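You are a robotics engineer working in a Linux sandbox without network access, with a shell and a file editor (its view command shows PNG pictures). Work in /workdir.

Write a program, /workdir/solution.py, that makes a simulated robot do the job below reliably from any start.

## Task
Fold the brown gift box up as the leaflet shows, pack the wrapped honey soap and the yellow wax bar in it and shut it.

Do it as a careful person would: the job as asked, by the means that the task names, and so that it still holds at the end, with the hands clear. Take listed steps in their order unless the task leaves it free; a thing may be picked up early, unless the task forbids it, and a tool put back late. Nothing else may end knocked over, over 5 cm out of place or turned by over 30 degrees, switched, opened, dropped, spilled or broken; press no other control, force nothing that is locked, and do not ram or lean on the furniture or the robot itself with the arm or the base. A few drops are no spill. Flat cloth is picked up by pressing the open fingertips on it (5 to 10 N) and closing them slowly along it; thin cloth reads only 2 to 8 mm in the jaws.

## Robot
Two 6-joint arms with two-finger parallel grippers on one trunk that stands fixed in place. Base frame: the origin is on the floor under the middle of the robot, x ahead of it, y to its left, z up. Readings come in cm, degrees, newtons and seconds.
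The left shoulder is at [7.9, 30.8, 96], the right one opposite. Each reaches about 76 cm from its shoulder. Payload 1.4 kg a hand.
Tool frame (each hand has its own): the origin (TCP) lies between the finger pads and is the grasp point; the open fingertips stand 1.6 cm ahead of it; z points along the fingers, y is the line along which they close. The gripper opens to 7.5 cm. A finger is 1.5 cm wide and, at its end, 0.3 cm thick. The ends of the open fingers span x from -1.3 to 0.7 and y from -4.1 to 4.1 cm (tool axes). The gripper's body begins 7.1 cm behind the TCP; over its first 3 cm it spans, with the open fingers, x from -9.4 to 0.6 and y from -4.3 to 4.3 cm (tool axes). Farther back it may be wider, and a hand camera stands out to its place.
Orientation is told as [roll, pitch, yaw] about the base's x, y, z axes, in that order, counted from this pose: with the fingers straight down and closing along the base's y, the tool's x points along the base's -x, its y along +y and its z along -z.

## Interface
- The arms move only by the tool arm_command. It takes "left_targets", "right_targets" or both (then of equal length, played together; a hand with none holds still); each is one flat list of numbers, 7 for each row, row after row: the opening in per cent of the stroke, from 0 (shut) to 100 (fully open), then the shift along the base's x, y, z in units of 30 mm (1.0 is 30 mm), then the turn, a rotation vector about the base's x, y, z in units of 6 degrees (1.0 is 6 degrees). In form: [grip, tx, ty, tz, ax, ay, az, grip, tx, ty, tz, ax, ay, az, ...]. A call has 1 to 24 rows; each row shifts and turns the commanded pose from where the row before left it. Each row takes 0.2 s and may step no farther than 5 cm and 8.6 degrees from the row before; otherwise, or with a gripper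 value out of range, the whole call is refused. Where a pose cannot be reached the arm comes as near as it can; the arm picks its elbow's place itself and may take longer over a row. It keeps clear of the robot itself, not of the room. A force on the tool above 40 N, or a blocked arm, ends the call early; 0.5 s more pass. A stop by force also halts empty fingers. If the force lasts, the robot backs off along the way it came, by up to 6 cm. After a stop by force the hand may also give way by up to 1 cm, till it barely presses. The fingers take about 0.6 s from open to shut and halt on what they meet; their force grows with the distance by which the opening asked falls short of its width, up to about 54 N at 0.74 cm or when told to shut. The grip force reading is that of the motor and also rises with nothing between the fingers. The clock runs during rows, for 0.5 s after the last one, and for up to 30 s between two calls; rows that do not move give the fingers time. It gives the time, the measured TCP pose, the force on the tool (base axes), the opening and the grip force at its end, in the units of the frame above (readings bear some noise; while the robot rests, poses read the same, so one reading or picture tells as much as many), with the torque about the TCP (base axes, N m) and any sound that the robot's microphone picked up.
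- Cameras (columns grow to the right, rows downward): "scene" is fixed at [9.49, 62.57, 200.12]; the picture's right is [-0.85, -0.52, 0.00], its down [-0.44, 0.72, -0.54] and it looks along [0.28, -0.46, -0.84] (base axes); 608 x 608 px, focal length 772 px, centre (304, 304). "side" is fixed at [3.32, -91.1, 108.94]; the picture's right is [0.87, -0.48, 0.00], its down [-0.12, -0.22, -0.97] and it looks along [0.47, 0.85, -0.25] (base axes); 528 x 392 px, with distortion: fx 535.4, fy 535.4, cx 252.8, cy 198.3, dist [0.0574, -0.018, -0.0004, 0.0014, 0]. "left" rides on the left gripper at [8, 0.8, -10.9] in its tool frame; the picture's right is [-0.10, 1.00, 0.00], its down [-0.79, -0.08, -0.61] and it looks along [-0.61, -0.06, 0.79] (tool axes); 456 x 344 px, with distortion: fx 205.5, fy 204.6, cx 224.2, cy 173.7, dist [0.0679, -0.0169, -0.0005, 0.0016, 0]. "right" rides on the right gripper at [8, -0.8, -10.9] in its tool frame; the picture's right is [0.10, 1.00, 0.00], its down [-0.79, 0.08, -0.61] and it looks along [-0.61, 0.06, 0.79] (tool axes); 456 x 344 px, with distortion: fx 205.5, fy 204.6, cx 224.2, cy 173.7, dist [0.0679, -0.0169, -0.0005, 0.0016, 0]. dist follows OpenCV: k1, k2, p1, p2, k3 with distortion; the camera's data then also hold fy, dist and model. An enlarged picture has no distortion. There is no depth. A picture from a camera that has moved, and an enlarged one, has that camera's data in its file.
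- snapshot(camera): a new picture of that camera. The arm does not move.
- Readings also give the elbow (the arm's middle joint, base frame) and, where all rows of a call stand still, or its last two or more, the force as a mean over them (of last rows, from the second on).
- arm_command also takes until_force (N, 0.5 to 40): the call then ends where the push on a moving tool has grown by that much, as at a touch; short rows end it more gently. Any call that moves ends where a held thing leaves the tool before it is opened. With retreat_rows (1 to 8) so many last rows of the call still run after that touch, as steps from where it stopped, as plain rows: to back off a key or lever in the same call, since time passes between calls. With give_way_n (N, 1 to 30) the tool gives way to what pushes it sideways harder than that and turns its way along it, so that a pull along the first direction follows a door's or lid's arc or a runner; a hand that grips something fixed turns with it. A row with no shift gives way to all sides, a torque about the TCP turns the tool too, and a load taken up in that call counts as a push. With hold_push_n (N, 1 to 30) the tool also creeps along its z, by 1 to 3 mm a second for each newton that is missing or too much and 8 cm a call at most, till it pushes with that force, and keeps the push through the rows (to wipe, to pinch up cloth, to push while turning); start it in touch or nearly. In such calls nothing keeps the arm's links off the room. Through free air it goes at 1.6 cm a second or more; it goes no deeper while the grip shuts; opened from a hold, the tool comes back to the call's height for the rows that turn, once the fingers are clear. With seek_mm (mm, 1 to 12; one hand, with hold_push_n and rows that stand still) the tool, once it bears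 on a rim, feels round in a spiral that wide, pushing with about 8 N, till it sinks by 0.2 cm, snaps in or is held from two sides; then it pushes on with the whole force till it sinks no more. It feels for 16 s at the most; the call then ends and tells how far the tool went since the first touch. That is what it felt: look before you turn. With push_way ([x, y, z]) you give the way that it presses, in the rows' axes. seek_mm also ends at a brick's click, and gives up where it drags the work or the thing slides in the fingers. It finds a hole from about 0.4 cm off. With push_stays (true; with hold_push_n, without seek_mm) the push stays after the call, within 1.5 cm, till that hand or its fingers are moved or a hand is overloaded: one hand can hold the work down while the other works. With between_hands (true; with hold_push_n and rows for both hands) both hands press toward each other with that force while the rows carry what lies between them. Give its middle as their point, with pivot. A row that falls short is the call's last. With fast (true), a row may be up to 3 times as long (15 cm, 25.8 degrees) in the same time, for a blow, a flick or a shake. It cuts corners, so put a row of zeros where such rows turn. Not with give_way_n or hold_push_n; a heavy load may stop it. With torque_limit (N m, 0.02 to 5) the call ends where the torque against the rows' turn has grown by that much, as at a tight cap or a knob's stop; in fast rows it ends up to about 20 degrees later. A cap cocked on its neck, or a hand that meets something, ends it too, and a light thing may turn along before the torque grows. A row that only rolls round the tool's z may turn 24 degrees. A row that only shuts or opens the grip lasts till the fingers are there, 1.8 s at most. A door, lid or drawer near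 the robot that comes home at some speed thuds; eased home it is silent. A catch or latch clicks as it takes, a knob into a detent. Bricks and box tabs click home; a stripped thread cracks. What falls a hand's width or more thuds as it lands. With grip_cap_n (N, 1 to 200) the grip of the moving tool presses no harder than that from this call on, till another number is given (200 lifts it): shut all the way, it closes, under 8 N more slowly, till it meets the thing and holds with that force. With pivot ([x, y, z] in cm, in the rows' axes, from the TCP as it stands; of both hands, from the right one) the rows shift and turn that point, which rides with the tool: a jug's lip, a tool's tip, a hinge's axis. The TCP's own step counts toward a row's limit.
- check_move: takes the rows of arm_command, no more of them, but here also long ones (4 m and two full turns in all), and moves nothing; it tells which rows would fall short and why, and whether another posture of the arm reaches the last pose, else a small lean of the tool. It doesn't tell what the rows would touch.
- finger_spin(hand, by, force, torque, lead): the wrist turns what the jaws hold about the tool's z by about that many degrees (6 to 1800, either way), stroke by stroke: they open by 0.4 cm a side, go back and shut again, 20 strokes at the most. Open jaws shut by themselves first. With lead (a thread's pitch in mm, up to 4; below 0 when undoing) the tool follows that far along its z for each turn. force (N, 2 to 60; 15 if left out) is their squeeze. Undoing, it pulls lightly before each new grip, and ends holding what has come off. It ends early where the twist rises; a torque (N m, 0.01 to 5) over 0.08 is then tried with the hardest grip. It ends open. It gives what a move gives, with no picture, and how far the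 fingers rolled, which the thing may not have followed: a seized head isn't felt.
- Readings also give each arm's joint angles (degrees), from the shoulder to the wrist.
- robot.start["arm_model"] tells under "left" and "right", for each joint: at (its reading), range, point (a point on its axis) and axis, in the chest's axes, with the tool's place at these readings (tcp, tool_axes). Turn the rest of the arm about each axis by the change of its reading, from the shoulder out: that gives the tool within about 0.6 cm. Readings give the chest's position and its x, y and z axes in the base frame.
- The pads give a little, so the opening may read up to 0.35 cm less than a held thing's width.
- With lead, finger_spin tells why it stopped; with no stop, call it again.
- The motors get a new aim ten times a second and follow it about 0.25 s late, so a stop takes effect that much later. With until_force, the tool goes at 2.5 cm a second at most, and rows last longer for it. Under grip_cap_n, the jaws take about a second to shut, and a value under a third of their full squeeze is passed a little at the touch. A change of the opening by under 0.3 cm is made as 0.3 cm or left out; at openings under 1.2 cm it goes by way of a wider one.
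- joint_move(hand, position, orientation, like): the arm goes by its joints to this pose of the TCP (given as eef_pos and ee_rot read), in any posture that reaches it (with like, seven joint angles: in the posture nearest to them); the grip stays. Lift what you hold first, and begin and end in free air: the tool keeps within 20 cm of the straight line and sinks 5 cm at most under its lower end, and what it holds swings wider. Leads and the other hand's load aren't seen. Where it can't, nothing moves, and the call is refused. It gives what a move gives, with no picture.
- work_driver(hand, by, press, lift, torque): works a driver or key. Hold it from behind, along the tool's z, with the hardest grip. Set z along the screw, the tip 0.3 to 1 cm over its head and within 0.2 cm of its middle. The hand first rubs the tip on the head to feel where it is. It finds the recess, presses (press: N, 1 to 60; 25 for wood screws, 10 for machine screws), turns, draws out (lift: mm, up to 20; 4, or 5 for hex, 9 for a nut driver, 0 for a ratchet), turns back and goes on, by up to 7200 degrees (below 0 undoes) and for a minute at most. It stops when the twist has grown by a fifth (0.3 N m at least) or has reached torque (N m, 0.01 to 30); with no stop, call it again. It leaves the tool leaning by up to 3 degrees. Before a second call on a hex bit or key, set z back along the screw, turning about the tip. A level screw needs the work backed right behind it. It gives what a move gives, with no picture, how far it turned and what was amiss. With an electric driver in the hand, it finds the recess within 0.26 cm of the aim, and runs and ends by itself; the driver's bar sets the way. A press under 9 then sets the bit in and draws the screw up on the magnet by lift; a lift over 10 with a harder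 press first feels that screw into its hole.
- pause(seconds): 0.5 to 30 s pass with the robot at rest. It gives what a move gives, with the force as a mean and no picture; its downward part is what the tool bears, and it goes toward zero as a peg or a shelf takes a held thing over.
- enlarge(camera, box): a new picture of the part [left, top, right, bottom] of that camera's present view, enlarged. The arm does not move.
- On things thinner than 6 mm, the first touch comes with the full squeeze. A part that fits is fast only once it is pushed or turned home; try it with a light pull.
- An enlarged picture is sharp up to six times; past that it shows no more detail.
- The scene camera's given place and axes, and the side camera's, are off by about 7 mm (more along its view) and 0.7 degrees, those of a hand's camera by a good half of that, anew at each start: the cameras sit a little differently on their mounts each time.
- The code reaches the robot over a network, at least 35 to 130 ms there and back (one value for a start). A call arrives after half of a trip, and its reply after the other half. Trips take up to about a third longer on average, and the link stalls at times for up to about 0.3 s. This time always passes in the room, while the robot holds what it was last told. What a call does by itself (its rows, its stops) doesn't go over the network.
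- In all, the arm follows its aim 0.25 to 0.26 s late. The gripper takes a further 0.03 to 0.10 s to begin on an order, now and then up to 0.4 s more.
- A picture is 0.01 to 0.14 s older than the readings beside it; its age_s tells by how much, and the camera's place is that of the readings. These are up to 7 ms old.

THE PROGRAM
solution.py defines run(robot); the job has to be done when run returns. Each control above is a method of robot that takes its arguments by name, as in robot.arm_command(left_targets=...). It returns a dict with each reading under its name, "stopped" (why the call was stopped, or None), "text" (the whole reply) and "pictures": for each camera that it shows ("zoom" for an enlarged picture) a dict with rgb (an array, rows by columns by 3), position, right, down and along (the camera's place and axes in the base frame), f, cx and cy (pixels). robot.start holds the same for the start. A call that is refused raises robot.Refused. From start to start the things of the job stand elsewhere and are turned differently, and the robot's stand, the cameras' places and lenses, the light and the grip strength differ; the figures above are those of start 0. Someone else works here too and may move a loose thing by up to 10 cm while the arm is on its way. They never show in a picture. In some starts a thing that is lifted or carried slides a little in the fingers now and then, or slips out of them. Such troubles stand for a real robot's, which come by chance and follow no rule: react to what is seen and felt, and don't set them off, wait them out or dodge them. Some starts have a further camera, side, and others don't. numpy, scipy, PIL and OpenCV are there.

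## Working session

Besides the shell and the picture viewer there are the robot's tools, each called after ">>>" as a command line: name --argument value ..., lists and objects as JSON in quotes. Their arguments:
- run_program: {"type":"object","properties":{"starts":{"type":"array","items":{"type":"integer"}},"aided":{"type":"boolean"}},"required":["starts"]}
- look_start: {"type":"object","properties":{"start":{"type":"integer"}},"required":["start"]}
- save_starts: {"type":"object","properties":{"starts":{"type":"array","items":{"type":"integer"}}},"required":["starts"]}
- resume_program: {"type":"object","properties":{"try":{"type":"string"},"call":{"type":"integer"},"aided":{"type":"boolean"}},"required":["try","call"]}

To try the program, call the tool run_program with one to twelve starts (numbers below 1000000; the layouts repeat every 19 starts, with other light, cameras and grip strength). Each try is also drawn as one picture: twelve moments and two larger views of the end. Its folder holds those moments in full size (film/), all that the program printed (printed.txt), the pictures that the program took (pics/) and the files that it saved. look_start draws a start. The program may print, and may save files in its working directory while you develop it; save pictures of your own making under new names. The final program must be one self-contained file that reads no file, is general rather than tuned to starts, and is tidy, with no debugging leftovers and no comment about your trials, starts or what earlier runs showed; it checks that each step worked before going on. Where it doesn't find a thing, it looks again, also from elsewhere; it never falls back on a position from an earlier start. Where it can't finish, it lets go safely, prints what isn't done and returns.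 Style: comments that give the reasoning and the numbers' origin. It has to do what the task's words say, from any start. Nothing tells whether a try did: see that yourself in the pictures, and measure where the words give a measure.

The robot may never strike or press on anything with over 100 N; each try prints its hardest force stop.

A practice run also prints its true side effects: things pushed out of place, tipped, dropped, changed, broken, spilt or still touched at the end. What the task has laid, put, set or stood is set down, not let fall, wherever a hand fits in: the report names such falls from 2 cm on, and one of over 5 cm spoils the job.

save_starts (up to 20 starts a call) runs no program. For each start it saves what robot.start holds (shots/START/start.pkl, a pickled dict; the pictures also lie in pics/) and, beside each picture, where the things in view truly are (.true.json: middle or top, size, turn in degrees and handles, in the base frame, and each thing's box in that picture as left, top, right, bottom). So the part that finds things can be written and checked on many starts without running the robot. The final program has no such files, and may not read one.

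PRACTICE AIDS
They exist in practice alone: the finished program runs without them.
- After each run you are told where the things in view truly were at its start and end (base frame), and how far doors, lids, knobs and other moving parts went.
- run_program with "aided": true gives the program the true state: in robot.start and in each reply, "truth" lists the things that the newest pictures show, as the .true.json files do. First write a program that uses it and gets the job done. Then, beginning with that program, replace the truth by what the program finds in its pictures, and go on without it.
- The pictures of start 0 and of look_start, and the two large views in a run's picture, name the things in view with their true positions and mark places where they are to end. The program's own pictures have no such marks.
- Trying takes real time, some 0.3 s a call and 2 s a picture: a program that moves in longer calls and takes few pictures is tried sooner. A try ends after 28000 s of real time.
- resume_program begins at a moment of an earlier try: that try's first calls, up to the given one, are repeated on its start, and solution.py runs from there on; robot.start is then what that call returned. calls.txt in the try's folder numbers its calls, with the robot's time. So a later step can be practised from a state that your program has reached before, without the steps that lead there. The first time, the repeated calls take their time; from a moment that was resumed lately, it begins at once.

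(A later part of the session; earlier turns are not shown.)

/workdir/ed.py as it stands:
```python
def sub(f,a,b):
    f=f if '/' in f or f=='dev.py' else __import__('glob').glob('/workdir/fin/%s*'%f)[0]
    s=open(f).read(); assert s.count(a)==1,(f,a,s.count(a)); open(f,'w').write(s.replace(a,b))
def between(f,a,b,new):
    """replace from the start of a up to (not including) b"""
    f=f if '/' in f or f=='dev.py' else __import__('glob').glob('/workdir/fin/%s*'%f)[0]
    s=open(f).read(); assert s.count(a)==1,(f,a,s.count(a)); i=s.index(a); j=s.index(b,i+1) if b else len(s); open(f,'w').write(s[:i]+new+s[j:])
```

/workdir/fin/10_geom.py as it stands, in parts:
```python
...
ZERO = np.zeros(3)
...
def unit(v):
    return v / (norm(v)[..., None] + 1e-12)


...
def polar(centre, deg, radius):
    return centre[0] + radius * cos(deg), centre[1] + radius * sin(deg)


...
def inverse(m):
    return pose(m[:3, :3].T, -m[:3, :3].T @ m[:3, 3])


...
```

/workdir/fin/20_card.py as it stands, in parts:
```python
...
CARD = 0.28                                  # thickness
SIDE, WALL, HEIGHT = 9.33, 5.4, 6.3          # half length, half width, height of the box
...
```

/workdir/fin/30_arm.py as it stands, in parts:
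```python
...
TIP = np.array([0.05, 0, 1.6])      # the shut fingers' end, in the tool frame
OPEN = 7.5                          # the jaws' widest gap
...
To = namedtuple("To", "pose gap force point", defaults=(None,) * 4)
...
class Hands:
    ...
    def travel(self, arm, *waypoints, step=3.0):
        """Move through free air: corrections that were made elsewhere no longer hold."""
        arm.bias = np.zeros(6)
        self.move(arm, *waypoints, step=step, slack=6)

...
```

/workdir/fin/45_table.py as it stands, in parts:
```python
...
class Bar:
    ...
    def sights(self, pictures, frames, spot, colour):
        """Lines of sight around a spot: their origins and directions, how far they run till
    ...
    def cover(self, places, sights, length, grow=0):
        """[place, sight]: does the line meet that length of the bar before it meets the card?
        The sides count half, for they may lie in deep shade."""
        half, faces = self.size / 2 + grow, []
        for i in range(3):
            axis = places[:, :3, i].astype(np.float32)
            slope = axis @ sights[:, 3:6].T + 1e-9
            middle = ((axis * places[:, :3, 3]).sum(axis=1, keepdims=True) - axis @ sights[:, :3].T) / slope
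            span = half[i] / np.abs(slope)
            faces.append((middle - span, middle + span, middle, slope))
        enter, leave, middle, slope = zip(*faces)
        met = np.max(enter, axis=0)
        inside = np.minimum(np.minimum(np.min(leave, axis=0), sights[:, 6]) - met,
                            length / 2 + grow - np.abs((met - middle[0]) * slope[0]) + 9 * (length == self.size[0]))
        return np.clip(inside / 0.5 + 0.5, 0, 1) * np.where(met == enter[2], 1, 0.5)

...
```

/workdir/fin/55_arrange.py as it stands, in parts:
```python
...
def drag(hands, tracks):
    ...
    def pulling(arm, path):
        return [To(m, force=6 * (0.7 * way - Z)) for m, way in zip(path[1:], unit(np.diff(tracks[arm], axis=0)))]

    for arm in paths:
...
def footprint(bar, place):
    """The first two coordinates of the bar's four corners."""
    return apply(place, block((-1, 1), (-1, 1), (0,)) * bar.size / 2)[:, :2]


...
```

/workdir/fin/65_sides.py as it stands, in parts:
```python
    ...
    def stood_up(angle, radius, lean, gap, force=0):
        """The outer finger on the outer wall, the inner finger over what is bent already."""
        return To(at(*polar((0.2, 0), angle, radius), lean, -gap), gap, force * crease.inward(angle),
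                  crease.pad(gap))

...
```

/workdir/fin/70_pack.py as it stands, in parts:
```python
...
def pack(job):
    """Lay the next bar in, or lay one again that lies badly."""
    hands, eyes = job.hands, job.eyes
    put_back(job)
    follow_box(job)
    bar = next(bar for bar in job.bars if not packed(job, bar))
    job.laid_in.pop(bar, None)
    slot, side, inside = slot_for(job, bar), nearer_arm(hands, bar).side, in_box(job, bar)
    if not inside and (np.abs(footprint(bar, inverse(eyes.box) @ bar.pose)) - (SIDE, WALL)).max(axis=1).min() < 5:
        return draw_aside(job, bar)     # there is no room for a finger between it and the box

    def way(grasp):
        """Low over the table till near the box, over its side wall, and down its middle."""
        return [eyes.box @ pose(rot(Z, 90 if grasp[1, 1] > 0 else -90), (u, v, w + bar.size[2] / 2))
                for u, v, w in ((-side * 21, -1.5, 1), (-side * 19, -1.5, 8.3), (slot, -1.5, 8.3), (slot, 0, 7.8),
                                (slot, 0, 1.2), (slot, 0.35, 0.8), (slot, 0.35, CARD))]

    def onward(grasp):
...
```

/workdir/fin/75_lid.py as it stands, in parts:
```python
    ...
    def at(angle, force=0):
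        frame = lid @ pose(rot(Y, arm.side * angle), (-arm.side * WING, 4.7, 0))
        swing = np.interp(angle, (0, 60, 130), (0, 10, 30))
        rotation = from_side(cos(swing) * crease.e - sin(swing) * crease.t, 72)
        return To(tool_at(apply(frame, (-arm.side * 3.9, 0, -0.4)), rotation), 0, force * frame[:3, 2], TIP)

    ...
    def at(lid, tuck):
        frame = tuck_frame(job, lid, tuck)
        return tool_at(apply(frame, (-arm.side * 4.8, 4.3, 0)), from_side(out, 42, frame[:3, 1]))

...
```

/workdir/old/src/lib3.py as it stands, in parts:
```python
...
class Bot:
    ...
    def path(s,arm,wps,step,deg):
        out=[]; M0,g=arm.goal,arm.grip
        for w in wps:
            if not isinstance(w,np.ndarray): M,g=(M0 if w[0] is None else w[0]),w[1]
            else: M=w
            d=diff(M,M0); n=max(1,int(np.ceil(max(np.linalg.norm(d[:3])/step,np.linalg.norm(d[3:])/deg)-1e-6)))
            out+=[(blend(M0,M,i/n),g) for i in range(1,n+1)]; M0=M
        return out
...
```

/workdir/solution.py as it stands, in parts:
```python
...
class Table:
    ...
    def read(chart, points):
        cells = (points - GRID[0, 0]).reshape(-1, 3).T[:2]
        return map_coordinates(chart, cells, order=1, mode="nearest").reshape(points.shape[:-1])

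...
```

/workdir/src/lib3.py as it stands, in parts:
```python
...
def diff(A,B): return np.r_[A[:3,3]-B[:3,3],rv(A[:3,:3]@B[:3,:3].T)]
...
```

```bash
cd /workdir && cat fin/65_sides.py fin/75_lid.py; cat final.sh mk.sh st.sh
```

```text
# ======================================================================================
# Ears and side walls. The lid now points away from the robot, and each hand works on the
# flaps of its own side while the other holds the box.
# ======================================================================================

def side_crease(job, arm):
    return Crease(job.eyes.box, (-arm.side * SIDE, 0), (-arm.side, 0))


def loose_walls(job):
    """The first finished side holds both walls upright."""
    return {} if job.locked else {"front": (55, 110), "back": (45, 110)}


def fold_ear(job, arm, wall):
    """Push an ear in from outside, low down where the wall is stiff, and on into the box."""
    hands, crease = job.hands, side_crease(job, arm)
    way, lean = (1, 62) if wall == "back" else (-1, 58)

    def at(e, depth, w=1.9):
        return crease.pose(e, w, lean, way * (WALL + 0.13 - depth), swing=swing)

    # At the front, the hand's camera comes near the robot; less swing keeps it off.
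    outside = -2 - 4 * cos(job.eyes.angle(wall))
    for swing in (30,) if wall == "back" else (10, 5, 0, -5):
        approach = [at(10, 2, 6), at(7.5, 0), at(6.5, outside), at(3, outside)]
        if hands.can_follow(arm, approach, lean=10):
            break
    log("ear swing", swing)  #DEV
    hands.travel(arm, To(approach[0], 0, ZERO, TIP), *approach[1:], step=2)
    # The path ends with the ear at about 135 degrees; the push turns with the ear.
    hands.push_along(arm, [
        To(at(e, depth), force=-force * (way * cos(angle) * crease.t + sin(angle) * crease.e))
        for e, depth, angle, force in ((3, 0, 0, 1.5), (3, 1.5, 20, 2), (2, 2.9, 45, 2), (0, 3.1, 80, 2.3),
                                       (-2, 3.1, 100, 2.3), (-3.3, 3.1, 110, 2.3))])
    hands.wait(20)
    arm.bias = np.zeros(6)
    hands.move(arm, To(at(0, 3.1), force=ZERO), at(4, 3.1), at(8, 3, 4), step=1)
    hands.move(arm, at(10, 3, 9))
    ear = f"{arm.name} {wall} ear"
    job.eyes.expect_angles({ear: 85})
    job.eyes.look(folds={**loose_walls(job), ear: (0, 110)})


def fold_ears(job, arm):
    hands, holder = job.hands, job.hands.other(arm)
    put_back(job)
    crease = side_crease(job, holder)

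    def at(w, e=-6.5):
        return crease.pose(e + 0.4 * w, w, 22, -2.6, back=8)

    hands.travel(holder, To(at(12, 1), 0, ZERO, TIP))
    hold_down(hands, holder, at, 16)
    for wall in ("front", "back"):
        if job.eyes.angle(f"{arm.name} {wall} ear") < 68:
            fold_ear(job, arm, wall)
    let_go(hands, holder)
    hands.move(holder, at(9, -7.5), at(12, 1))
    park(hands, arm, holder)
    job.eyes.look(folds=loose_walls(job))


def front_grasp(arm, wall):
    """In the box's frame: the hand on its own half of the front wall, holding it at an angle."""
    out = -arm.side * X
    return tool_at(4.4 * out + (0, -WALL - 3.6 * cos(wall), 3.7),
                   rot(X, 90 - wall) @ axes(-sin(25) * out - cos(25) * Z, out))


def out_of_place(job, leeway=1):
    miss = difference(job.place, job.eyes.box)
    return norm(miss[:3]) > 1.2 * leeway or abs(miss[5]) > 3 * leeway


def take_front_wall(job, arm):
    """Pinch the front wall, and put the box back if it has shifted. Returns the hand's pose."""
    hands, eyes = job.hands, job.eyes
    grasp = front_grasp(arm, 90 if job.locked else 87)
    seen = eyes.box @ shifted(grasp, -1.8 * cos(eyes.angle("front")) * Y)
    if out_of_place(job, 3):        # a wing, 16 cm high, may then stand in the straight way
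        hands.travel(arm, To(shifted(seen, 18 * Z), 4, ZERO, TIP))
    hands.travel(arm, To(shifted(seen, 7 * Z), 4, ZERO, TIP), step=2.5)
    hands.move(arm, seen, step=1.5)
    hands.settle(arm)
    hands.move(arm, To(eyes.box @ grasp, 2))
    pinch(hands, arm, 200)
    if out_of_place(job):
        slide_box(job, arm, grasp)
        hands.travel(arm, eyes.box @ grasp)
        eyes.look(moved=1.5, folds=loose_walls(job))
    return arm.aim.pose


def leave_front_wall(hands, arm):
    hands.move(arm, To(force=ZERO))
    hands.grip(arm, 4)
    hands.travel(arm, arm.aim.pose @ pose(position=-9 * Z), step=1.5)
    park(hands, arm)


def put_back(job, leeway=1.7):
    """Put a shifted box back. On a turned box, only the hand that then leans toward the robot
    keeps its wrist off the lid."""
    if out_of_place(job, leeway):
        miss = difference(job.eyes.box, job.place)
        arm = job.hands.left if miss[5] + 0.8 * miss[1] > 0 else job.hands.right
        take_front_wall(job, arm)
        leave_front_wall(job.hands, arm)
        job.eyes.look(moved=1.5, folds=loose_walls(job))


def tipped(box, deg):
    """The motion that tips the box about its back edge, raising the front."""
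    return about(apply(box, (0, WALL + 0.1, 0)), -box[:3, 0], deg)


def raise_side(job, arm, grasp):
    """The holder tips the box, so that a finger gets under the side flap and can lift it."""
    hands, eyes, holder = job.hands, job.eyes, job.hands.other(arm)
    crease, outer = side_crease(job, arm), arm.name + " outer"

    def at(e, w):
        return crease.pose(e, w, 50, -3.2)

    hands.move(holder, tipped(eyes.box, 12) @ grasp, step=0.5, turn=3)
    hands.travel(arm, To(at(16, 5), 0, ZERO, TIP), step=2.5)
    hands.move(arm, at(15.5, 0.8), step=1.5)
    hands.move(arm, at(12, 0.8), step=0.8)
    hands.move(holder, grasp, To(force=-12 * Z), step=0.5, turn=3)
    eyes.expect_angles({outer: 4})
    eyes.glance(moved=1, folds={**loose_walls(job), outer: (0, 20)})
    crease = side_crease(job, arm)
    hands.push_along(arm, [To(at(*polar((0, 0.1), angle, 11.2)), force=1.3 * crease.inward(angle))
                           for angle in (15, 35, 55, 75, 90)])
    arm.bias = np.zeros(6)
    hands.move(arm, *[To(at(*polar((0, 0.1), angle, 11.2)), force=ZERO) for angle in (70, 50, 35)],
               at(15, 6), at(15, 13), step=1.5)
    eyes.expect_angles({outer: 38})
    eyes.look(folds={**loose_walls(job), outer: (0, 80)})
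    if eyes.angle(outer) < 20:
        raise Trouble("the finger did not get under the side flap")


def behind_wing(job, arm, e, angle):
    """The fingertip behind the flat wing, for a back wall at this angle."""
    t, w = polar((WALL + 0.8, 0), angle, 12.5)
    return side_crease(job, arm).pose(e, w, 62, t, swing=10)


def push_back_wall(job, arm, angle):
    """Friction in the crease keeps the back wall anywhere from 63 to 85 degrees. Unless it is
    near the top of that, its ears stand too high for the side walls to be rolled over them."""
    at, low = partial(behind_wing, job, arm), min(job.eyes.angle("back") - 12, 66)
    job.hands.travel(arm, To(at(14, 75), 0, ZERO, TIP), at(9, low), at(2.8, low), step=2)
    job.hands.move(arm, at(2.8, 70), at(2.8, 80), at(2.8, angle), step=0.7)


def leave_back_wall(job, arm):
    job.hands.move(arm, behind_wing(job, arm, 2.8, 75), behind_wing(job, arm, 8, 75), step=1)
    job.hands.move(arm, side_crease(job, arm).pose(16, 12, 50, -3))
    job.eyes.expect_angles({"back": 84})


def over_side(crease, e, w, lean=50, gap=0):
    """The inner finger's pad at a place; with a negative gap, the outer finger's.
    Leaning back as the hand comes upright keeps the wrist off the lid; low down, the hand has to
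    go farther in for that, or its fingers would rest on the front wall."""
    return crease.pose(e, w, lean, -3 + 0.3 * max(0, 2.6 - w), -gap, back=18 * max(0, 1 - lean / 50))


def roll_side(job, arm):
    """Stand the side flap up and roll its inner wall over the ears, with the open hand astride
    the wall; then squeeze the two walls together."""
    hands, eyes, crease = job.hands, job.eyes, side_crease(job, arm)
    at = partial(over_side, crease)

    def rolled(angle, radius, lean, gap=None, clear=0):
        """The inner finger on the inner wall at this angle to the table; where no gap is given,
        the outer finger stays just clear of the outer wall."""
        e, w = polar(polar((0, HEIGHT + CARD / 2), min(angle - 20, 160), 0.68), angle, radius)
        e, w = e + CARD / 2 * sin(angle) + 0.3 * (angle < 180), w - CARD / 2 * cos(angle)
        gap, push = gap or clear - e, 3.5 * crease.inward(angle)
        return To(at(e, w, lean, gap), gap, push if angle <= 200 else push * Z, crease.pad(-gap))

    def stood_up(angle, radius, lean, gap, force=0):
        """The outer finger on the outer wall, the inner finger over what is bent already."""
        return To(at(*polar((0.2, 0), angle, radius), lean, -gap), gap, force * crease.inward(angle),
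                  crease.pad(gap))

    under = min(eyes.angle(arm.name + " outer") - 6, 60)
    if eyes.angle(arm.name + " top") + eyes.angle(arm.name + " inner") < 45:
        hands.travel(arm, To(at(16, 12), 0, ZERO, TIP), at(15, 5, 58), at(*polar((0, 0), under, 10.5), 58), step=2)
        hands.push_along(arm, [To(at(*polar((0, 0.1), angle, 11)), force=1.1 * crease.inward(angle))
                               for angle in (max(55, under + 8), 75, 90, 98)])
        hands.push_along(arm, [rolled(120, 4.5, 40, 2), rolled(140, 4.5, 28, 4), rolled(160, 4.3, 14, 6),
                               rolled(180, 4.2, 4, 6.2)])
        hands.push_along(arm, [rolled(195, 4.1, 0, clear=1)])
    else:       # it has been rolled before, and has sprung back
        hands.travel(arm, stood_up(40, 18, 55, OPEN), stood_up(25, 11, 58, OPEN), stood_up(under - 4, 5.3, 58, OPEN),
                     step=1.5)
        hands.push_along(arm, [stood_up(angle, 5.3, lean, gap, 3) for angle, lean, gap in (
            (62, 50, 7), (75, 42, 6.5), (86, 30, 6), (88, 14, 5.2))], each=1, gain=0.5)
    hands.push_along(arm, [rolled(angle, radius, 0, clear=clear) for angle, radius, clear in (
        (210, 4, 0.6), (225, 3.9, 0.3), (240, 3.9, 0.14))], each=1)
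    # From 250 degrees on the tabs rub on the floor, and the inner wall has to slide up between the
    # pads. Friction locks that unless they squeeze in the wall's lowest third.
    arm.bias = np.zeros(6)
    hands.move(arm, To(at(-2.7, 2.6, 0, 3), 3, ZERO, crease.pad(-3)), at(-2.7, 1.2, 0, 3), step=0.7)
    peek(job, "die")  #DEV
    # The finished wall is 0.96 thick. If it sticks on the way there, ease off and try again.
    hands.move(arm, To(at(-0.82, 1.4, 0, 0.96), 1.6, ZERO, crease.pad(-0.96)))
    for ease in (0.6, 0.6, 0.9, 1.2, 1.2, 0.6):
        gap = hands.grip(arm, 0)
        log("die gap", gap, hands.reading[arm.name + "_grip_force"], hands.lag(arm))  #DEV
        if gap < 1.02:
            break
        hands.grip(arm, gap + ease)
    if not 0.6 < gap < 1.2:
        raise Trouble("the inner wall is not between the fingers")


def seat_tabs(job, arm, clicks):
    """With the doubled wall in the jaws, stroke it down till both tabs have clicked. The grip
    is light, so that the fingers slide on the outer wall and draw the inner one along."""
    hands = job.hands
    hands.grip(arm, 1.6)
    hands.move(arm, over_side(side_crease(job, arm), -0.82, 3.4, 0, 0.96), step=1)
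    hands.grip(arm, 0)
    hands.grip(arm, 0, 8)       # eased off from a hard grip; closing lightly often overshoots
    for _ in range(3):
        hands.move(arm, To(force=-21 * Z), To())
        log("seat", hands.gap(arm), hands.reading[arm.name + "_grip_force"], hands.lag(arm))  #DEV
        if hands.clicks < clicks: peek(job, "seat")  #DEV
        sunk = max(0, hands.lag(arm)[2])
        hands.move(arm, To(shifted(arm.aim.pose, -sunk * Z), force=ZERO))
        if hands.clicks >= clicks:
            break


def leave_side(job, arm):
    """High enough to clear the inner wall, should that spring back."""
    job.hands.grip(arm, 3)
    job.hands.travel(arm, over_side(side_crease(job, arm), -1.8, 12, 0, 3), step=1)
    park(job.hands, arm)


def side_folds(job, arm):
    """The top is too narrow to be measured; the inner wall's angle takes up its error."""
    return {**loose_walls(job), arm.name + " outer": (0, 95), arm.name + " top": (0, 0),
            arm.name + " inner": (0, 180)}


def fold_side(job, arm):
    hands, eyes, holder = job.hands, job.eyes, job.hands.other(arm)
    outer, top, inner = (f"{arm.name} {name}" for name in ("outer", "top", "inner"))
    clicks = 2 * len(job.locked) + 2        # one for each tab
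    put_back(job, 3)
    if eyes.angle(outer) < 83:
        grasp = take_front_wall(job, holder)
        if eyes.angle(outer) < 20:
            raise_side(job, arm, grasp)
        else:
            hands.move(holder, To(force=-12 * Z))
        if eyes.angle("back") < 81:
            push_back_wall(job, arm, 93)
            leave_back_wall(job, arm)
            eyes.look(folds=loose_walls(job))
        roll_side(job, arm)
    else:       # the tabs have caught in their slots, but are not home
        take_front_wall(job, holder)
        crease = side_crease(job, arm)
        hands.travel(arm, To(over_side(crease, -1.8, 10, 0, 3), 3, ZERO, crease.pad(-0.96)))
        hands.move(arm, over_side(crease, -1.8, 3.4, 0, 3), step=1.5)
        hands.settle(arm)
    seat_tabs(job, arm, clicks)
    if hands.clicks < clicks and not job.locked:
        # The back ear holds the wall's top up, and gives way only if its own wall is righted.
        leave_front_wall(hands, holder)
        push_back_wall(job, holder, 97)
        seat_tabs(job, arm, clicks)
        leave_back_wall(job, holder)
        leave_side(job, arm)
        park(hands, holder)
    else:
        leave_side(job, arm)
        leave_front_wall(hands, holder)
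    eyes.expect_angles({outer: 90, top: 80, inner: 100})
    eyes.look(moved=1.5, folds=side_folds(job, arm) if hands.clicks < clicks else loose_walls(job))
    if hands.clicks >= clicks:
        job.locked.append(arm)
        eyes.lock({outer: 90, top: 84, inner: 96, f"{arm.name} front ear": 90, f"{arm.name} back ear": 90})
        eyes.look(folds={"front": (85, 91), "back": (80, 91)})


# ======================================================================================
# The lid. Its wings must stand a little past square to find their way into the box.
# ======================================================================================

LID_LENGTH = TUCK - LID
LID_FOLDS = {"lid": (-10, 92), "tuck": (0, 116)}


def lid_frame(job, angle=None):
    """On the lid's crease: x along u, y up the lid, z out of its inner face."""
    shape = job.eyes.shape.copy()
    if angle is not None:
        shape[3 + INDEX["lid"]] = angle
    return panel_frames(shape)[INDEX["lid"]] @ pose(position=(0, LID, CARD / 2))


def tuck_frame(job, lid, tuck):
    """The same on the tuck's crease, for these angles of lid and tuck."""
    return lid_frame(job, lid) @ pose(rot(X, tuck), LID_LENGTH * Y)


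def from_side(out, lean, up=Z):
    """The hand leans outward from up, with its fins pointing inward."""
    return axes(-sin(lean) * out - cos(lean) * up, out)


def fold_wing(job, arm):
    """Sweep a wing round with one finger till it lies nearly flat on the lid."""
    hands, eyes, holder = job.hands, job.eyes, job.hands.other(arm)
    put_back(job, 3)
    wing, grasp = arm.name + " wing", take_front_wall(job, holder)
    # The push on the wing is high up and would lift the front, so the holder leans on that.
    hands.move(holder, To(force=-14 * Z), about(apply(grasp, TIP), eyes.box[:3, 0], -4) @ grasp)
    eyes.glance()
    crease, lid = side_crease(job, arm), lid_frame(job)

    def at(angle, force=0):
        frame = lid @ pose(rot(Y, arm.side * angle), (-arm.side * WING, 4.7, 0))
        swing = np.interp(angle, (0, 60, 130), (0, 10, 30))
        rotation = from_side(cos(swing) * crease.e - sin(swing) * crease.t, 72)
        return To(tool_at(apply(frame, (-arm.side * 3.9, 0, -0.4)), rotation), 0, force * frame[:3, 2], TIP)

    first = eyes.angle(wing) - 25
    start = at(first).pose
    hands.travel(arm, To(shifted(start, 8 * crease.e + 4 * Z), 0, ZERO, TIP), shifted(start, 4 * crease.e),
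                 start, step=2)
    hands.settle(arm)
    hands.push_along(arm, [at(angle, 3.5 if angle < 50 else 3) for angle in (*range(5, 146, 20), 168)
                           if angle > first], each=1, step=0.8, gain=0.5)
    hands.wait(20)
    arm.bias = np.zeros(6)
    hands.move(arm, at(150, 2.5), at(130, 1.6), at(110, 0.8), at(90), at(65), step=0.8)
    hands.move(arm, shifted(arm.aim.pose, 6 * crease.e + 3 * Z))
    park(hands, arm)
    hands.move(holder, grasp)
    leave_front_wall(hands, holder)
    eyes.expect_angles({wing: 100})
    eyes.look(folds={wing: (0, 130)})


def fold_tuck(job, arm):
    """Pinch the tuck and turn it about its crease. It is folded only so far that it will still
    spring against the front wall, which is what keeps the lid shut."""
    hands, eyes, holder = job.hands, job.eyes, job.hands.other(arm)
    put_back(job, 3)
    take_front_wall(job, holder)
    hands.move(holder, To(force=-14 * Z))
    eyes.glance()
    out, lid, tuck = side_crease(job, arm).e, eyes.angle("lid"), eyes.angle("tuck")

    def at(lid, tuck):
        frame = tuck_frame(job, lid, tuck)
        return tool_at(apply(frame, (-arm.side * 4.8, 4.3, 0)), from_side(out, 42, frame[:3, 1]))

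    def drawn_back(by, aside=0):
        return shifted(grasp, aside * out - by * grasp[:3, 2])

    grasp = at(lid, tuck)
    hands.travel(arm, To(drawn_back(7, 3), 4, ZERO, TIP), drawn_back(4), grasp, step=2)
    hands.settle(arm)
    pinch(hands, arm, 30)
    # The lid is held back a little, so that its own crease doesn't bend instead.
    hands.move(arm, *[at(*angles) for angles in np.linspace((lid, tuck), (-6, 88), 10)], step=1, turn=5)
    hands.wait(10)
    hands.move(arm, at(-4, 79), at(-2, 66), at(0, 55), step=1, turn=5)
    hands.grip(arm, 3)
    grasp = arm.aim.pose
    hands.travel(arm, drawn_back(5), drawn_back(5, 6), step=1.5)
    park(hands, arm)
    leave_front_wall(hands, holder)
    eyes.expect_angles({"tuck": 48})
    eyes.look(folds=LID_FOLDS)


def shut_lid(job, arm):
    """The open hand holds the lid's bend between its fingertips: the near one keeps the tuck
    turned in while the far one brings the lid down. The other hand backs the box."""
    hands, eyes, holder = job.hands, job.eyes, job.hands.other(arm)
    if eyes.angle("lid") > 66:
        return press_lid(job, arm)
    if eyes.angle("lid") < 10:      # farther down, the tuck hangs over the wall by which the box is moved
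        put_back(job)
    out, crease = side_crease(job, arm).e, side_crease(job, holder)
    far_side = np.sign(from_side(out, 22)[:3, 1] @ crease.t) * Y

    def behind(clear):
        return crease.pose(1 - SIDE, 5.2, 55, WALL + 0.95 + clear, swing=-5)

    def turned(lean):
        return rot(eyes.box[:3, 0], lean) @ from_side(out, 22)

    def astride(lid, tuck, radius, lean, on_tuck=0, on_lid=0, wide=0, clear=0):
        """A fingertip's corner stands out by 0.25 cm toward a level face."""
        base, flap = lid_frame(job, lid), tuck_frame(job, lid, tuck)
        near = apply(flap, (0, radius, -CARD / 2 - 0.25 * abs(flap[2, 2]) - clear))
        depth = (near - base[:3, 3]) @ base[:3, 2] + CARD / 2 + 0.25 * abs(base[2, 2])
        gap = min(OPEN, depth / max(-turned(lean) @ far_side @ base[:3, 2], 0.01) + wide)
        pad = TIP - gap / 2 * far_side
        return To(tool_at(near, turned(lean), pad), gap, on_tuck * flap[:3, 2] + on_lid * base[:3, 2], pad)

    def pressing(lid, along, lean, gap, force):
        base, pad = lid_frame(job, lid), TIP + gap / 2 * far_side
        return To(tool_at(apply(base, (0, along, -0.39)), turned(lean), pad), gap, force * base[:3, 2], pad)

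    way_in = [shifted(behind(2), 14 * crease.e + 8 * Z), shifted(behind(2), 8 * crease.e + 2 * Z), behind(2)]
    hands.travel(holder, To(way_in[0], 0, ZERO, TIP), *way_in[1:], step=2)
    hands.move(holder, behind(-0.2), step=0.6)
    hands.settle(holder)
    start = astride(eyes.angle("lid"), eyes.angle("tuck"), 4.8, 5, wide=9, clear=1)
    hands.travel(arm, To(shifted(start.pose, 4 * Z + 10 * out), OPEN, ZERO, start.point),
                 shifted(start.pose, 3 * Z), start, step=2)
    hands.settle(arm)
    # Pushing the tuck bends the lid's crease by up to 10 degrees as well.
    lid = min(eyes.angle("lid"), 38)
    hands.push_along(arm, [astride(lid + 5, 60, 4.8, 5, 1.3, wide=9), astride(lid + 8, 72, 4.8, 5, 2.5, wide=9),
                           astride(lid + 9, 85, 4.7, 5, 3.5, wide=9), astride(lid + 9, 98, 4.5, 3, 4, wide=3),
                           astride(lid + 10, 110, 4.2, 0, 4.3, wide=0.5)], each=1, gain=0.5)
    hands.move(holder, To(force=-1.5 * crease.t))
    # The tuck's edge passes the front wall's top at a lid angle of 58 degrees. At 114 degrees
    # the tuck rests on the wings, and then it clears that wall by 0.8 cm.
    hands.push_along(arm, [astride(*row) for row in (
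        (22, 114, 4.2, 2, 3.5, 1.5), (35, 115, 4.2, 8, 3.5, 2), (46, 116, 4.2, 14, 3.5, 2.5),
        (55, 116, 4.1, 18, 3.5, 3), (62, 114, 3.9, 20, 3.5, 3), (67, 113, 3.7, 20, 3, 3.5))
        if row[0] > lid + 5], each=1, gain=0.5)
    peek(job, "lid67")  #DEV
    # The near finger lets go, and rises clear of the front wall before it opens wide.
    gap = arm.aim.gap
    along = apply(inverse(lid_frame(job, 67)) @ arm.aim.pose, TIP + gap / 2 * far_side)[1]
    arm.bias = np.zeros(6)
    hands.move(arm, pressing(67, along, 20, gap + 0.5, 4.5))
    hands.move(holder, To(force=ZERO))
    hands.move(arm, pressing(69, along, 2, gap + 0.8, 5), pressing(71, along, 2, OPEN, 5), step=0.6, turn=4)
    peek(job, "opened")  #DEV
    hands.push_along(arm, [pressing(angle, along + 0.5, 2, OPEN, force)
                           for angle, force in ((78, 5), (85, 5), (91, 8))], each=1, gain=0.5)
    hands.wait(25)
    let_go(hands, arm)
    hands.move(arm, shifted(arm.aim.pose, 7 * Z), step=0.6)
    park(hands, arm)
    hands.travel(holder, *way_in[::-1], step=2)
    park(hands, holder)
    eyes.expect_angles({"lid": 90, "tuck": 90})
    eyes.look(moved=2, folds=LID_FOLDS)


def press_lid(job, arm):
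    """Press a lid home whose tuck is inside, with one fingertip near its front edge."""
    hands, eyes = job.hands, job.eyes

    def at(lid, clear=0):
        return tool_at(apply(lid_frame(job, lid), (0, 8.5, -0.3)) + clear * Z, leaning(arm, 10))

    hands.travel(arm, To(at(70, 6), 0, ZERO, TIP), at(eyes.angle("lid"), 1))
    hands.move(arm, at(90), To(force=-9 * Z), step=0.4)
    hands.wait(30)
    let_go(hands, arm)
    hands.move(arm, at(90, 7), step=0.8)
    park(hands, arm)
    eyes.expect_angles({"lid": 90, "tuck": 90})
    eyes.look(moved=1, folds=LID_FOLDS)


#!/bin/bash
cd /workdir; cat fin/*.py | grep -v '#DEV$' | python3 -c "import sys; open('solution.py','w').write(sys.stdin.read().rstrip()+'\n')"; python3 -m py_compile solution.py; grep -n 'DEV\|dev_\|log(\|peek(' solution.py; wc -l solution.py
#!/bin/bash
# dev build: mk.sh [stop mark] [experiment file]
cd /workdir; cat fin/*.py dev.py $2 > solution.py; echo "DEV.stop='$1'; run=guarded(run)" >> solution.py; python3 -m py_compile solution.py
#!/bin/bash
# st.sh [run]: per start: retries, mishaps, last mark
n=${1:-$(ls -d /workdir/runs/* | tail -1 | sed 's/.*runs\///; s/_.*//')}; for d in /workdir/runs/${n}_*; do echo "== $(basename $d) $(grep MARK $d/log.txt | tail -1)"; grep -E '^STEP .* [1-9]$|MISHAP|GAVE UP|>>|recount|SLACK|BLOCKED|Error|PEEK end' $d/log.txt | grep -v 'heard: *a* *click\|row 1 (.*held thing left\|^recount.*True\|pack the soap and the wax bar 1' | sed '/^PEEK/s/ [RL]\(frea\|baea\|ou\)=\(89\|90\|91\)//g; /^PEEK/s/ [RL]\(to=8[1-4]\|in=9[5-8]\)//g' | cut -c1-${W:-170}; done
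```

```bash
cd /workdir && cat dev.py | head -90; python3 -m pyflakes --version; ls fin
```

```text
import pickle, time, traceback, types, sys
def log(*a):
    s=' '.join(' '.join('%.1f'%k for k in x) if isinstance(x,np.ndarray) else '%.2f'%x if isinstance(x,float) else str(x) for x in a)
    with open('log.txt','a') as f: f.write(s+'\n')
DEV=types.SimpleNamespace(n=0,k=0,eyes=None,truth=np.zeros(20),bars={},t0=time.process_time())
TN={'front wall':'front','back wall':'back','lid':'lid','tuck flap':'tuck'}
for s_ in ('left ','right '): TN.update({s_+a:s_+b for a,b in (('front ear','front ear'),('back ear','back ear'),('outer wall','outer'),('wall top','top'),('inner wall','inner'),('lid wing','wing'))})
SHORT={n:(n if ' ' not in n else n[0].upper()+''.join(w[:2] for w in n.split()[1:])) for n in PANELS}
def truth_shape(tr,shape):
    seen=set()
    for t in tr or []:
        if t['name']=='brown gift box': shape[:3]=*t['centre'][:2],t['yaw']; shape[3]=t['tilt']; seen.add('box')
        elif t['name'][15:] in TN and 'now' in t: shape[3+INDEX[TN[t['name'][15:]]]]=t['now']; seen.add(TN[t['name'][15:]])
        elif t['name'][0] in 'wy': DEV.bars[t['name']]=np.array([*t['centre'],t['yaw'],t['tilt']])
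    return seen
def dev_call(h,control,r):
    DEV.n+=1
    if control in('arm_command','pause'):
        extra=[l for l in r['text'].split('\n') if not l.startswith(('t:','left_','right_','chest','left joints','right joints','stops so far','truth'))]
        if extra: log('  >>',DEV.n,' | '.join(extra)[:200])
def dev_lag(h,a):
    B=DEV.eyes.box; l=B[:3,:3].T@h.lag(a)
    if norm(l)>.7: log('  lag',DEV.n,a.name[0],apply(inverse(B),apply(a.aim.pose,a.aim.point)),'|',l)
def draw(p,shape,label=''):
    im=p.rgb.copy(); im[p.clear==0]=im[p.clear==0]//4*3+np.array([0,0,40],np.uint8); o=p.outline(panel_frames(shape)); m=np.abs(p.crossings(o,.35))<.35
    for q,f,k in zip(p.pixels(o.point),o.free,m): cv2.circle(im,(int(round(q[0])),int(round(q[1]))),1,(0,255,0) if k and f else (0,255,255) if k else (255,0,0) if f else (255,0,255),-1)
    cv2.putText(im,label,(3,16),0,.55,(255,255,0),2); return im
def keep(name,im): cv2.imwrite('%s.jpg'%name,im[...,::-1],[cv2.IMWRITE_JPEG_QUALITY,85])
def row_of(ims): return np.hstack([cv2.resize(i,(int(i.shape[1]*347/i.shape[0]),347),interpolation=cv2.INTER_AREA) for i in ims])
def dev_fit(eyes,pictures,mean,cov,found,folds):
    DEV.eyes=eyes; DEV.k+=1; seen=set()
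    for p in pictures: seen|=truth_shape(p.truth,DEV.truth)
    t=DEV.truth; s='fit%d c%d %s q%.2f/%d box %.1f %.1f %.0f'%(DEV.k,DEV.n,''.join(p.camera[0] for p in pictures),found.mean() if len(found) else 0,len(found),mean[0],mean[1],wrap(mean[2]))
    if 'box' in seen: s+=' (err %.1f %.1f %.0f%s)'%(mean[0]-t[0],mean[1]-t[1],wrap(mean[2]-t[2]),' tilt %d'%t[3] if t[3] else '')
    for n,i in INDEX.items():
        if n in folds or abs(mean[3+i]-eyes.mean[3+i])>5 or (n in seen and abs(mean[3+i]-t[3+i])>5): s+=' %s=%.0f'%(SHORT[n],mean[3+i])+('[%.0f]'%t[3+i] if n in seen else '')
    if len(pictures)==1 and not folds and 'box' in seen and len(found) and found.mean()>.8 and norm(mean[:2]-eyes.mean[:2])<.5 and np.max(eyes.sway)==0: return
    log(s); keep('fit%03d'%DEV.k,row_of([draw(p,mean[:20],'%d %s'%(DEV.k,p.camera)) for p in pictures]))
def peek(job,name):
    ps=[job.eyes.shoot(c) for c in ('left','right','scene')]; seen=set()
    for p in ps: seen|=truth_shape(p.truth,DEV.truth)
    keep('peek%04d_%s'%(DEV.n,name),row_of([p.rgb for p in ps])); t=DEV.truth
    log('PEEK',name,DEV.n,t[:4],' '.join('%s=%.0f'%(SHORT[n],t[3+i]) for n,i in INDEX.items() if n in seen and abs(t[3+i])>2))
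NOPIC=None
class _P(pickle.Pickler):
    def persistent_id(s,o):
        if isinstance(o,Picture): return 'class NOPIC'
        if type(o).__name__=='Robot' or getattr(o,'is_robot',0) is True: return 'robot'
        if isinstance(o,(type,types.FunctionType)) and globals().get(o.__name__) is o: return 'class '+o.__name__
def mark(job,name):
    with open('state_%s.pkl'%name,'wb') as f: _P(f).dump((job,DEV.n,DEV.k,DEV.truth))
    r=job.hands.reading; np.savetxt('state_%s.key'%name,[r['t'],*r['left_joint angles'],*r['right_joint angles']])
    log('MARK',name,'call',DEV.n,'t',job.hands.reading['t'],'cpu %.0f'%(time.process_time()-DEV.t0),'MB',__import__('resource').getrusage(0).ru_maxrss//1024)
def restore(robot,path):
    class U(pickle.Unpickler):
        def persistent_load(s,i): return robot if i=='robot' else globals()[i[6:]]
    job,DEV.n,DEV.k,DEV.truth=U(open('/workdir/runs/'+path,'rb')).load(); DEV.eyes=job.eyes; return job
def guarded(f):
    def run(robot):
        try: f(robot)
        except Exception: log(traceback.format_exc()[-900:])
        log('END calls',DEV.n,'cpu %.0f'%(time.process_time()-DEV.t0),'MB',__import__('resource').getrusage(0).ru_maxrss//1024)
    return run
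def dev_bar(bar,pictures,M,q):
    for p in pictures: truth_shape(p.truth,DEV.truth)
    t=DEV.bars.get('wrapped honey soap' if bar.name=='soap' else 'yellow wax bar'); DEV.k+=1
    s='bar%d c%d %s %s q%.2f at %.1f %.1f %.1f %.0f'%(DEV.k,DEV.n,bar.name[:4],''.join(p.camera[0] for p in pictures),q,M[0,3],M[1,3],M[2,3]-TABLE,yaw_of(M))
    if t is not None: s+=' (err %.1f %.1f %.1f %.0f%s)'%(*(M[:3,3]-t[:3]),wrap(yaw_of(M)-t[3],180),' tilt %d'%t[4] if t[4] else '')
    log(s); ims=[]
    for p in pictures:
        Q=p.pixels(apply(M,np.r_[block(np.linspace(-1,1,9),(-1,1),(-1,1)),block((-1,1),np.linspace(-1,1,7),(-1,1))]*bar.size/2)); c=Q.mean(0); r=max(np.abs(Q-c).max()*1.6,10); k=100/r
        im=cv2.warpAffine(p.rgb,np.array([[k,0,100-k*c[0]],[0,k,100-k*c[1]]]),(200,200))
        for x in (Q-c)*k+100: cv2.circle(im,(int(x[0]),int(x[1])),1,(0,0,255),-1)
        ims.append(im)
    keep('bar%03d'%DEV.k,np.hstack(ims))
MARKS='A back front B earsR ears right tray packed wingR wings tuck shut'.split()
DEV.step=-1; DEV.skip=-1; DEV.stop=None
def resumed(job,robot,plain=Job.__init__):
    import glob
    if robot.start['t']<1: plain(job,robot); DEV.eyes=job.eyes; return
    p=np.array(robot.start['left_joint angles']+robot.start['right_joint angles'])
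    for f in sorted(glob.glob('/workdir/runs/*/state_*.key'))[::-1]:
        k=np.loadtxt(f)
        if abs(k[0]-robot.start['t'])<5 and np.abs(k[1:]-p).max()<.5:
            old=restore(robot,f[14:-4]+'.pkl'); DEV.skip=MARKS.index(f.split('_')[-1][:-4])
            vars(job).update({**vars(old),'laid_in':dict(getattr(old,'laid_in',{}) or {})})
            vars(old.eyes).setdefault('blocked',set())
            for a in old.hands.arms: vars(a).setdefault('trail',[]); vars(a).setdefault('stopped',False)
            return
Job.__init__=resumed
10_geom.py
20_card.py
30_arm.py
40_vision.py
45_table.py
50_survey.py
55_arrange.py
60_walls.py
65_sides.py
70_pack.py
75_lid.py
90_run.py
python3.13: No module named pyflakes
```

```bash
cd /workdir && cat > fin/00_head.py <<'EOF'
"""Fold the gift box as the leaflet shows, pack the soap and the wax bar in it, and shut it.

The steps are: lay the blank out, fold the back and front walls, fold their ears in, roll the
side walls over the ears till their tabs click, pack both bars, fold the lid's wings and its
tuck, and shut the lid. One hand holds the box while the other folds. A model of the card is
fitted to pictures after every step; a step that did not work is done again.
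"""

EOF
./final.sh; python3 - <<'EOF'
import ast,re,collections
src=open('/workdir/solution.py').read(); t=ast.parse(src)
names=collections.Counter(n.id for n in ast.walk(t) if isinstance(n,ast.Name) and isinstance(n.ctx,ast.Load))
attrs=collections.Counter(n.attr for n in ast.walk(t) if isinstance(n,ast.Attribute) and isinstance(n.ctx,ast.Load))
for n in ast.walk(t):
    if isinstance(n,(ast.FunctionDef,ast.ClassDef)) and not names[n.name] and not attrs[n.name] and not n.name.startswith('__'): print('unused def',n.name)
    if isinstance(n,(ast.Import,ast.ImportFrom)):
        for a in n.names:
            if not names[a.asname or a.name]: print('unused import',a.name)
    if isinstance(n,ast.Attribute) and isinstance(n.ctx,ast.Store) and not attrs[n.attr]: print('unused attr',n.attr,n.lineno)
    if isinstance(n,ast.FunctionDef):
        loads={m.id for m in ast.walk(n) if isinstance(m,ast.Name) and isinstance(m.ctx,ast.Load)}
        for m in ast.walk(n):
            if isinstance(m,ast.Name) and isinstance(m.ctx,ast.Store) and m.id not in loads and m.id!='_': print('unused local',n.name,m.id,m.lineno)
        for a in n.args.args:
            if a.arg not in loads and a.arg!='self': print('unused arg',n.name,a.arg)
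for n in t.body:
    if isinstance(n,ast.Assign):
        for m in ast.walk(n):
            if isinstance(m,ast.Name) and isinstance(m.ctx,ast.Store) and not names[m.id]: print('unused global',m.id)
print('long lines',[(i+1,len(l)) for i,l in enumerate(src.split('\n')) if len(l)>112])
print(re.findall(r'.*(?:trial|start \d|run \d|earlier).*',src)[:30])
EOF
```

```text
605:        logs = np.log(blurred + 6)
706:                self.sample(self.light, outline.point) > np.log(68))
977:            dark = window < np.log(np.exp([np.percentile(window, 5), np.median(window[:5])]).mean())
2489 solution.py
unused local slide_outline score 742
unused local slide_outline score 746
unused def run
long lines [(515, 115), (1153, 116), (1352, 113), (2013, 115), (2020, 117), (2160, 114), (2166, 114)]
['            trials = np.tile(shape, (len(angles), 1))', '            trials[:, 3 + index] = angles', '            shape = max(trials, key=lambda trial: self.merit(pictures, trial, later))', '            trials = np.array([guess @ pose(rot(Z, deg), (x, y, 0)) for x, y, deg in offsets])', '            scores = sum(self.cover(trials, sights[::sparse], length) @ sights[::sparse, 7:].prod(axis=1)', '            place, offset, turns = trials[best], offsets[best], (0,)', '    side, trial = nearer_arm(job.hands, bar).side, copy(bar)', '        trial.pose = bar.lying(*spot[:2], 0)', '                and not in_the_way(job, trial)):', '            yield trial.pose']
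```

```bash
cd /workdir && python3 - <<'EOF'
from ed import *
sub('30','''            slid = not arm.trail and "left the tool" in reply["text"] and re.search(r"in row (\\d+)", reply["text"])
''','''            slid = (not arm.trail and "left the tool" in reply["text"]
                    and re.search(r"in row (\\d+)", reply["text"]))
''')
sub('45','''        inside = np.minimum(np.minimum(np.min(leave, axis=0), sights[:, 6]) - met,
                            length / 2 + grow - np.abs((met - middle[0]) * slope[0]) + 9 * (length == self.size[0]))
''','''        inside = np.minimum(np.min(leave, axis=0), sights[:, 6]) - met
        if length < self.size[0]:
            inside = np.minimum(inside, length / 2 + grow - np.abs((met - middle[0]) * slope[0]))
''')
sub('55','''        return [To(m, force=6 * (0.7 * way - Z)) for m, way in zip(path[1:], unit(np.diff(tracks[arm], axis=0)))]
''','''        ways = unit(np.diff(tracks[arm], axis=0))
        return [To(m, force=6 * (0.7 * way - Z)) for m, way in zip(path[1:], ways)]
''')
sub('65','''        hands.travel(arm, To(at(16, 12), 0, ZERO, TIP), at(15, 5, 58), at(*polar((0, 0), under, 10.5), 58), step=2)
''','''        hands.travel(arm, To(at(16, 12), 0, ZERO, TIP), at(15, 5, 58), at(*polar((0, 0), under, 10.5), 58),
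                     step=2)
''')
sub('65','''        hands.travel(arm, stood_up(40, 18, 55, OPEN), stood_up(25, 11, 58, OPEN), stood_up(under - 4, 5.3, 58, OPEN),
                     step=1.5)
''','''        hands.travel(arm, stood_up(40, 18, 55, OPEN), stood_up(25, 11, 58, OPEN),
                     stood_up(under - 4, 5.3, 58, OPEN), step=1.5)
''')
sub('70','''    if not inside and (np.abs(footprint(bar, inverse(eyes.box) @ bar.pose)) - (SIDE, WALL)).max(axis=1).min() < 5:
''','''    room = (np.abs(footprint(bar, inverse(eyes.box) @ bar.pose)) - (SIDE, WALL)).max(axis=1).min()
    if not inside and room < 5:
''')
sub('70','''                for u, v, w in ((-side * 21, -1.5, 1), (-side * 19, -1.5, 8.3), (slot, -1.5, 8.3), (slot, 0, 7.8),
                                (slot, 0, 1.2), (slot, 0.35, 0.8), (slot, 0.35, CARD))]
''','''                for u, v, w in ((-side * 21, -1.5, 1), (-side * 19, -1.5, 8.3), (slot, -1.5, 8.3),
                                (slot, 0, 7.8), (slot, 0, 1.2), (slot, 0.35, 0.8), (slot, 0.35, CARD))]
''')
EOF
./mk.sh
```

```text
(no output)
```

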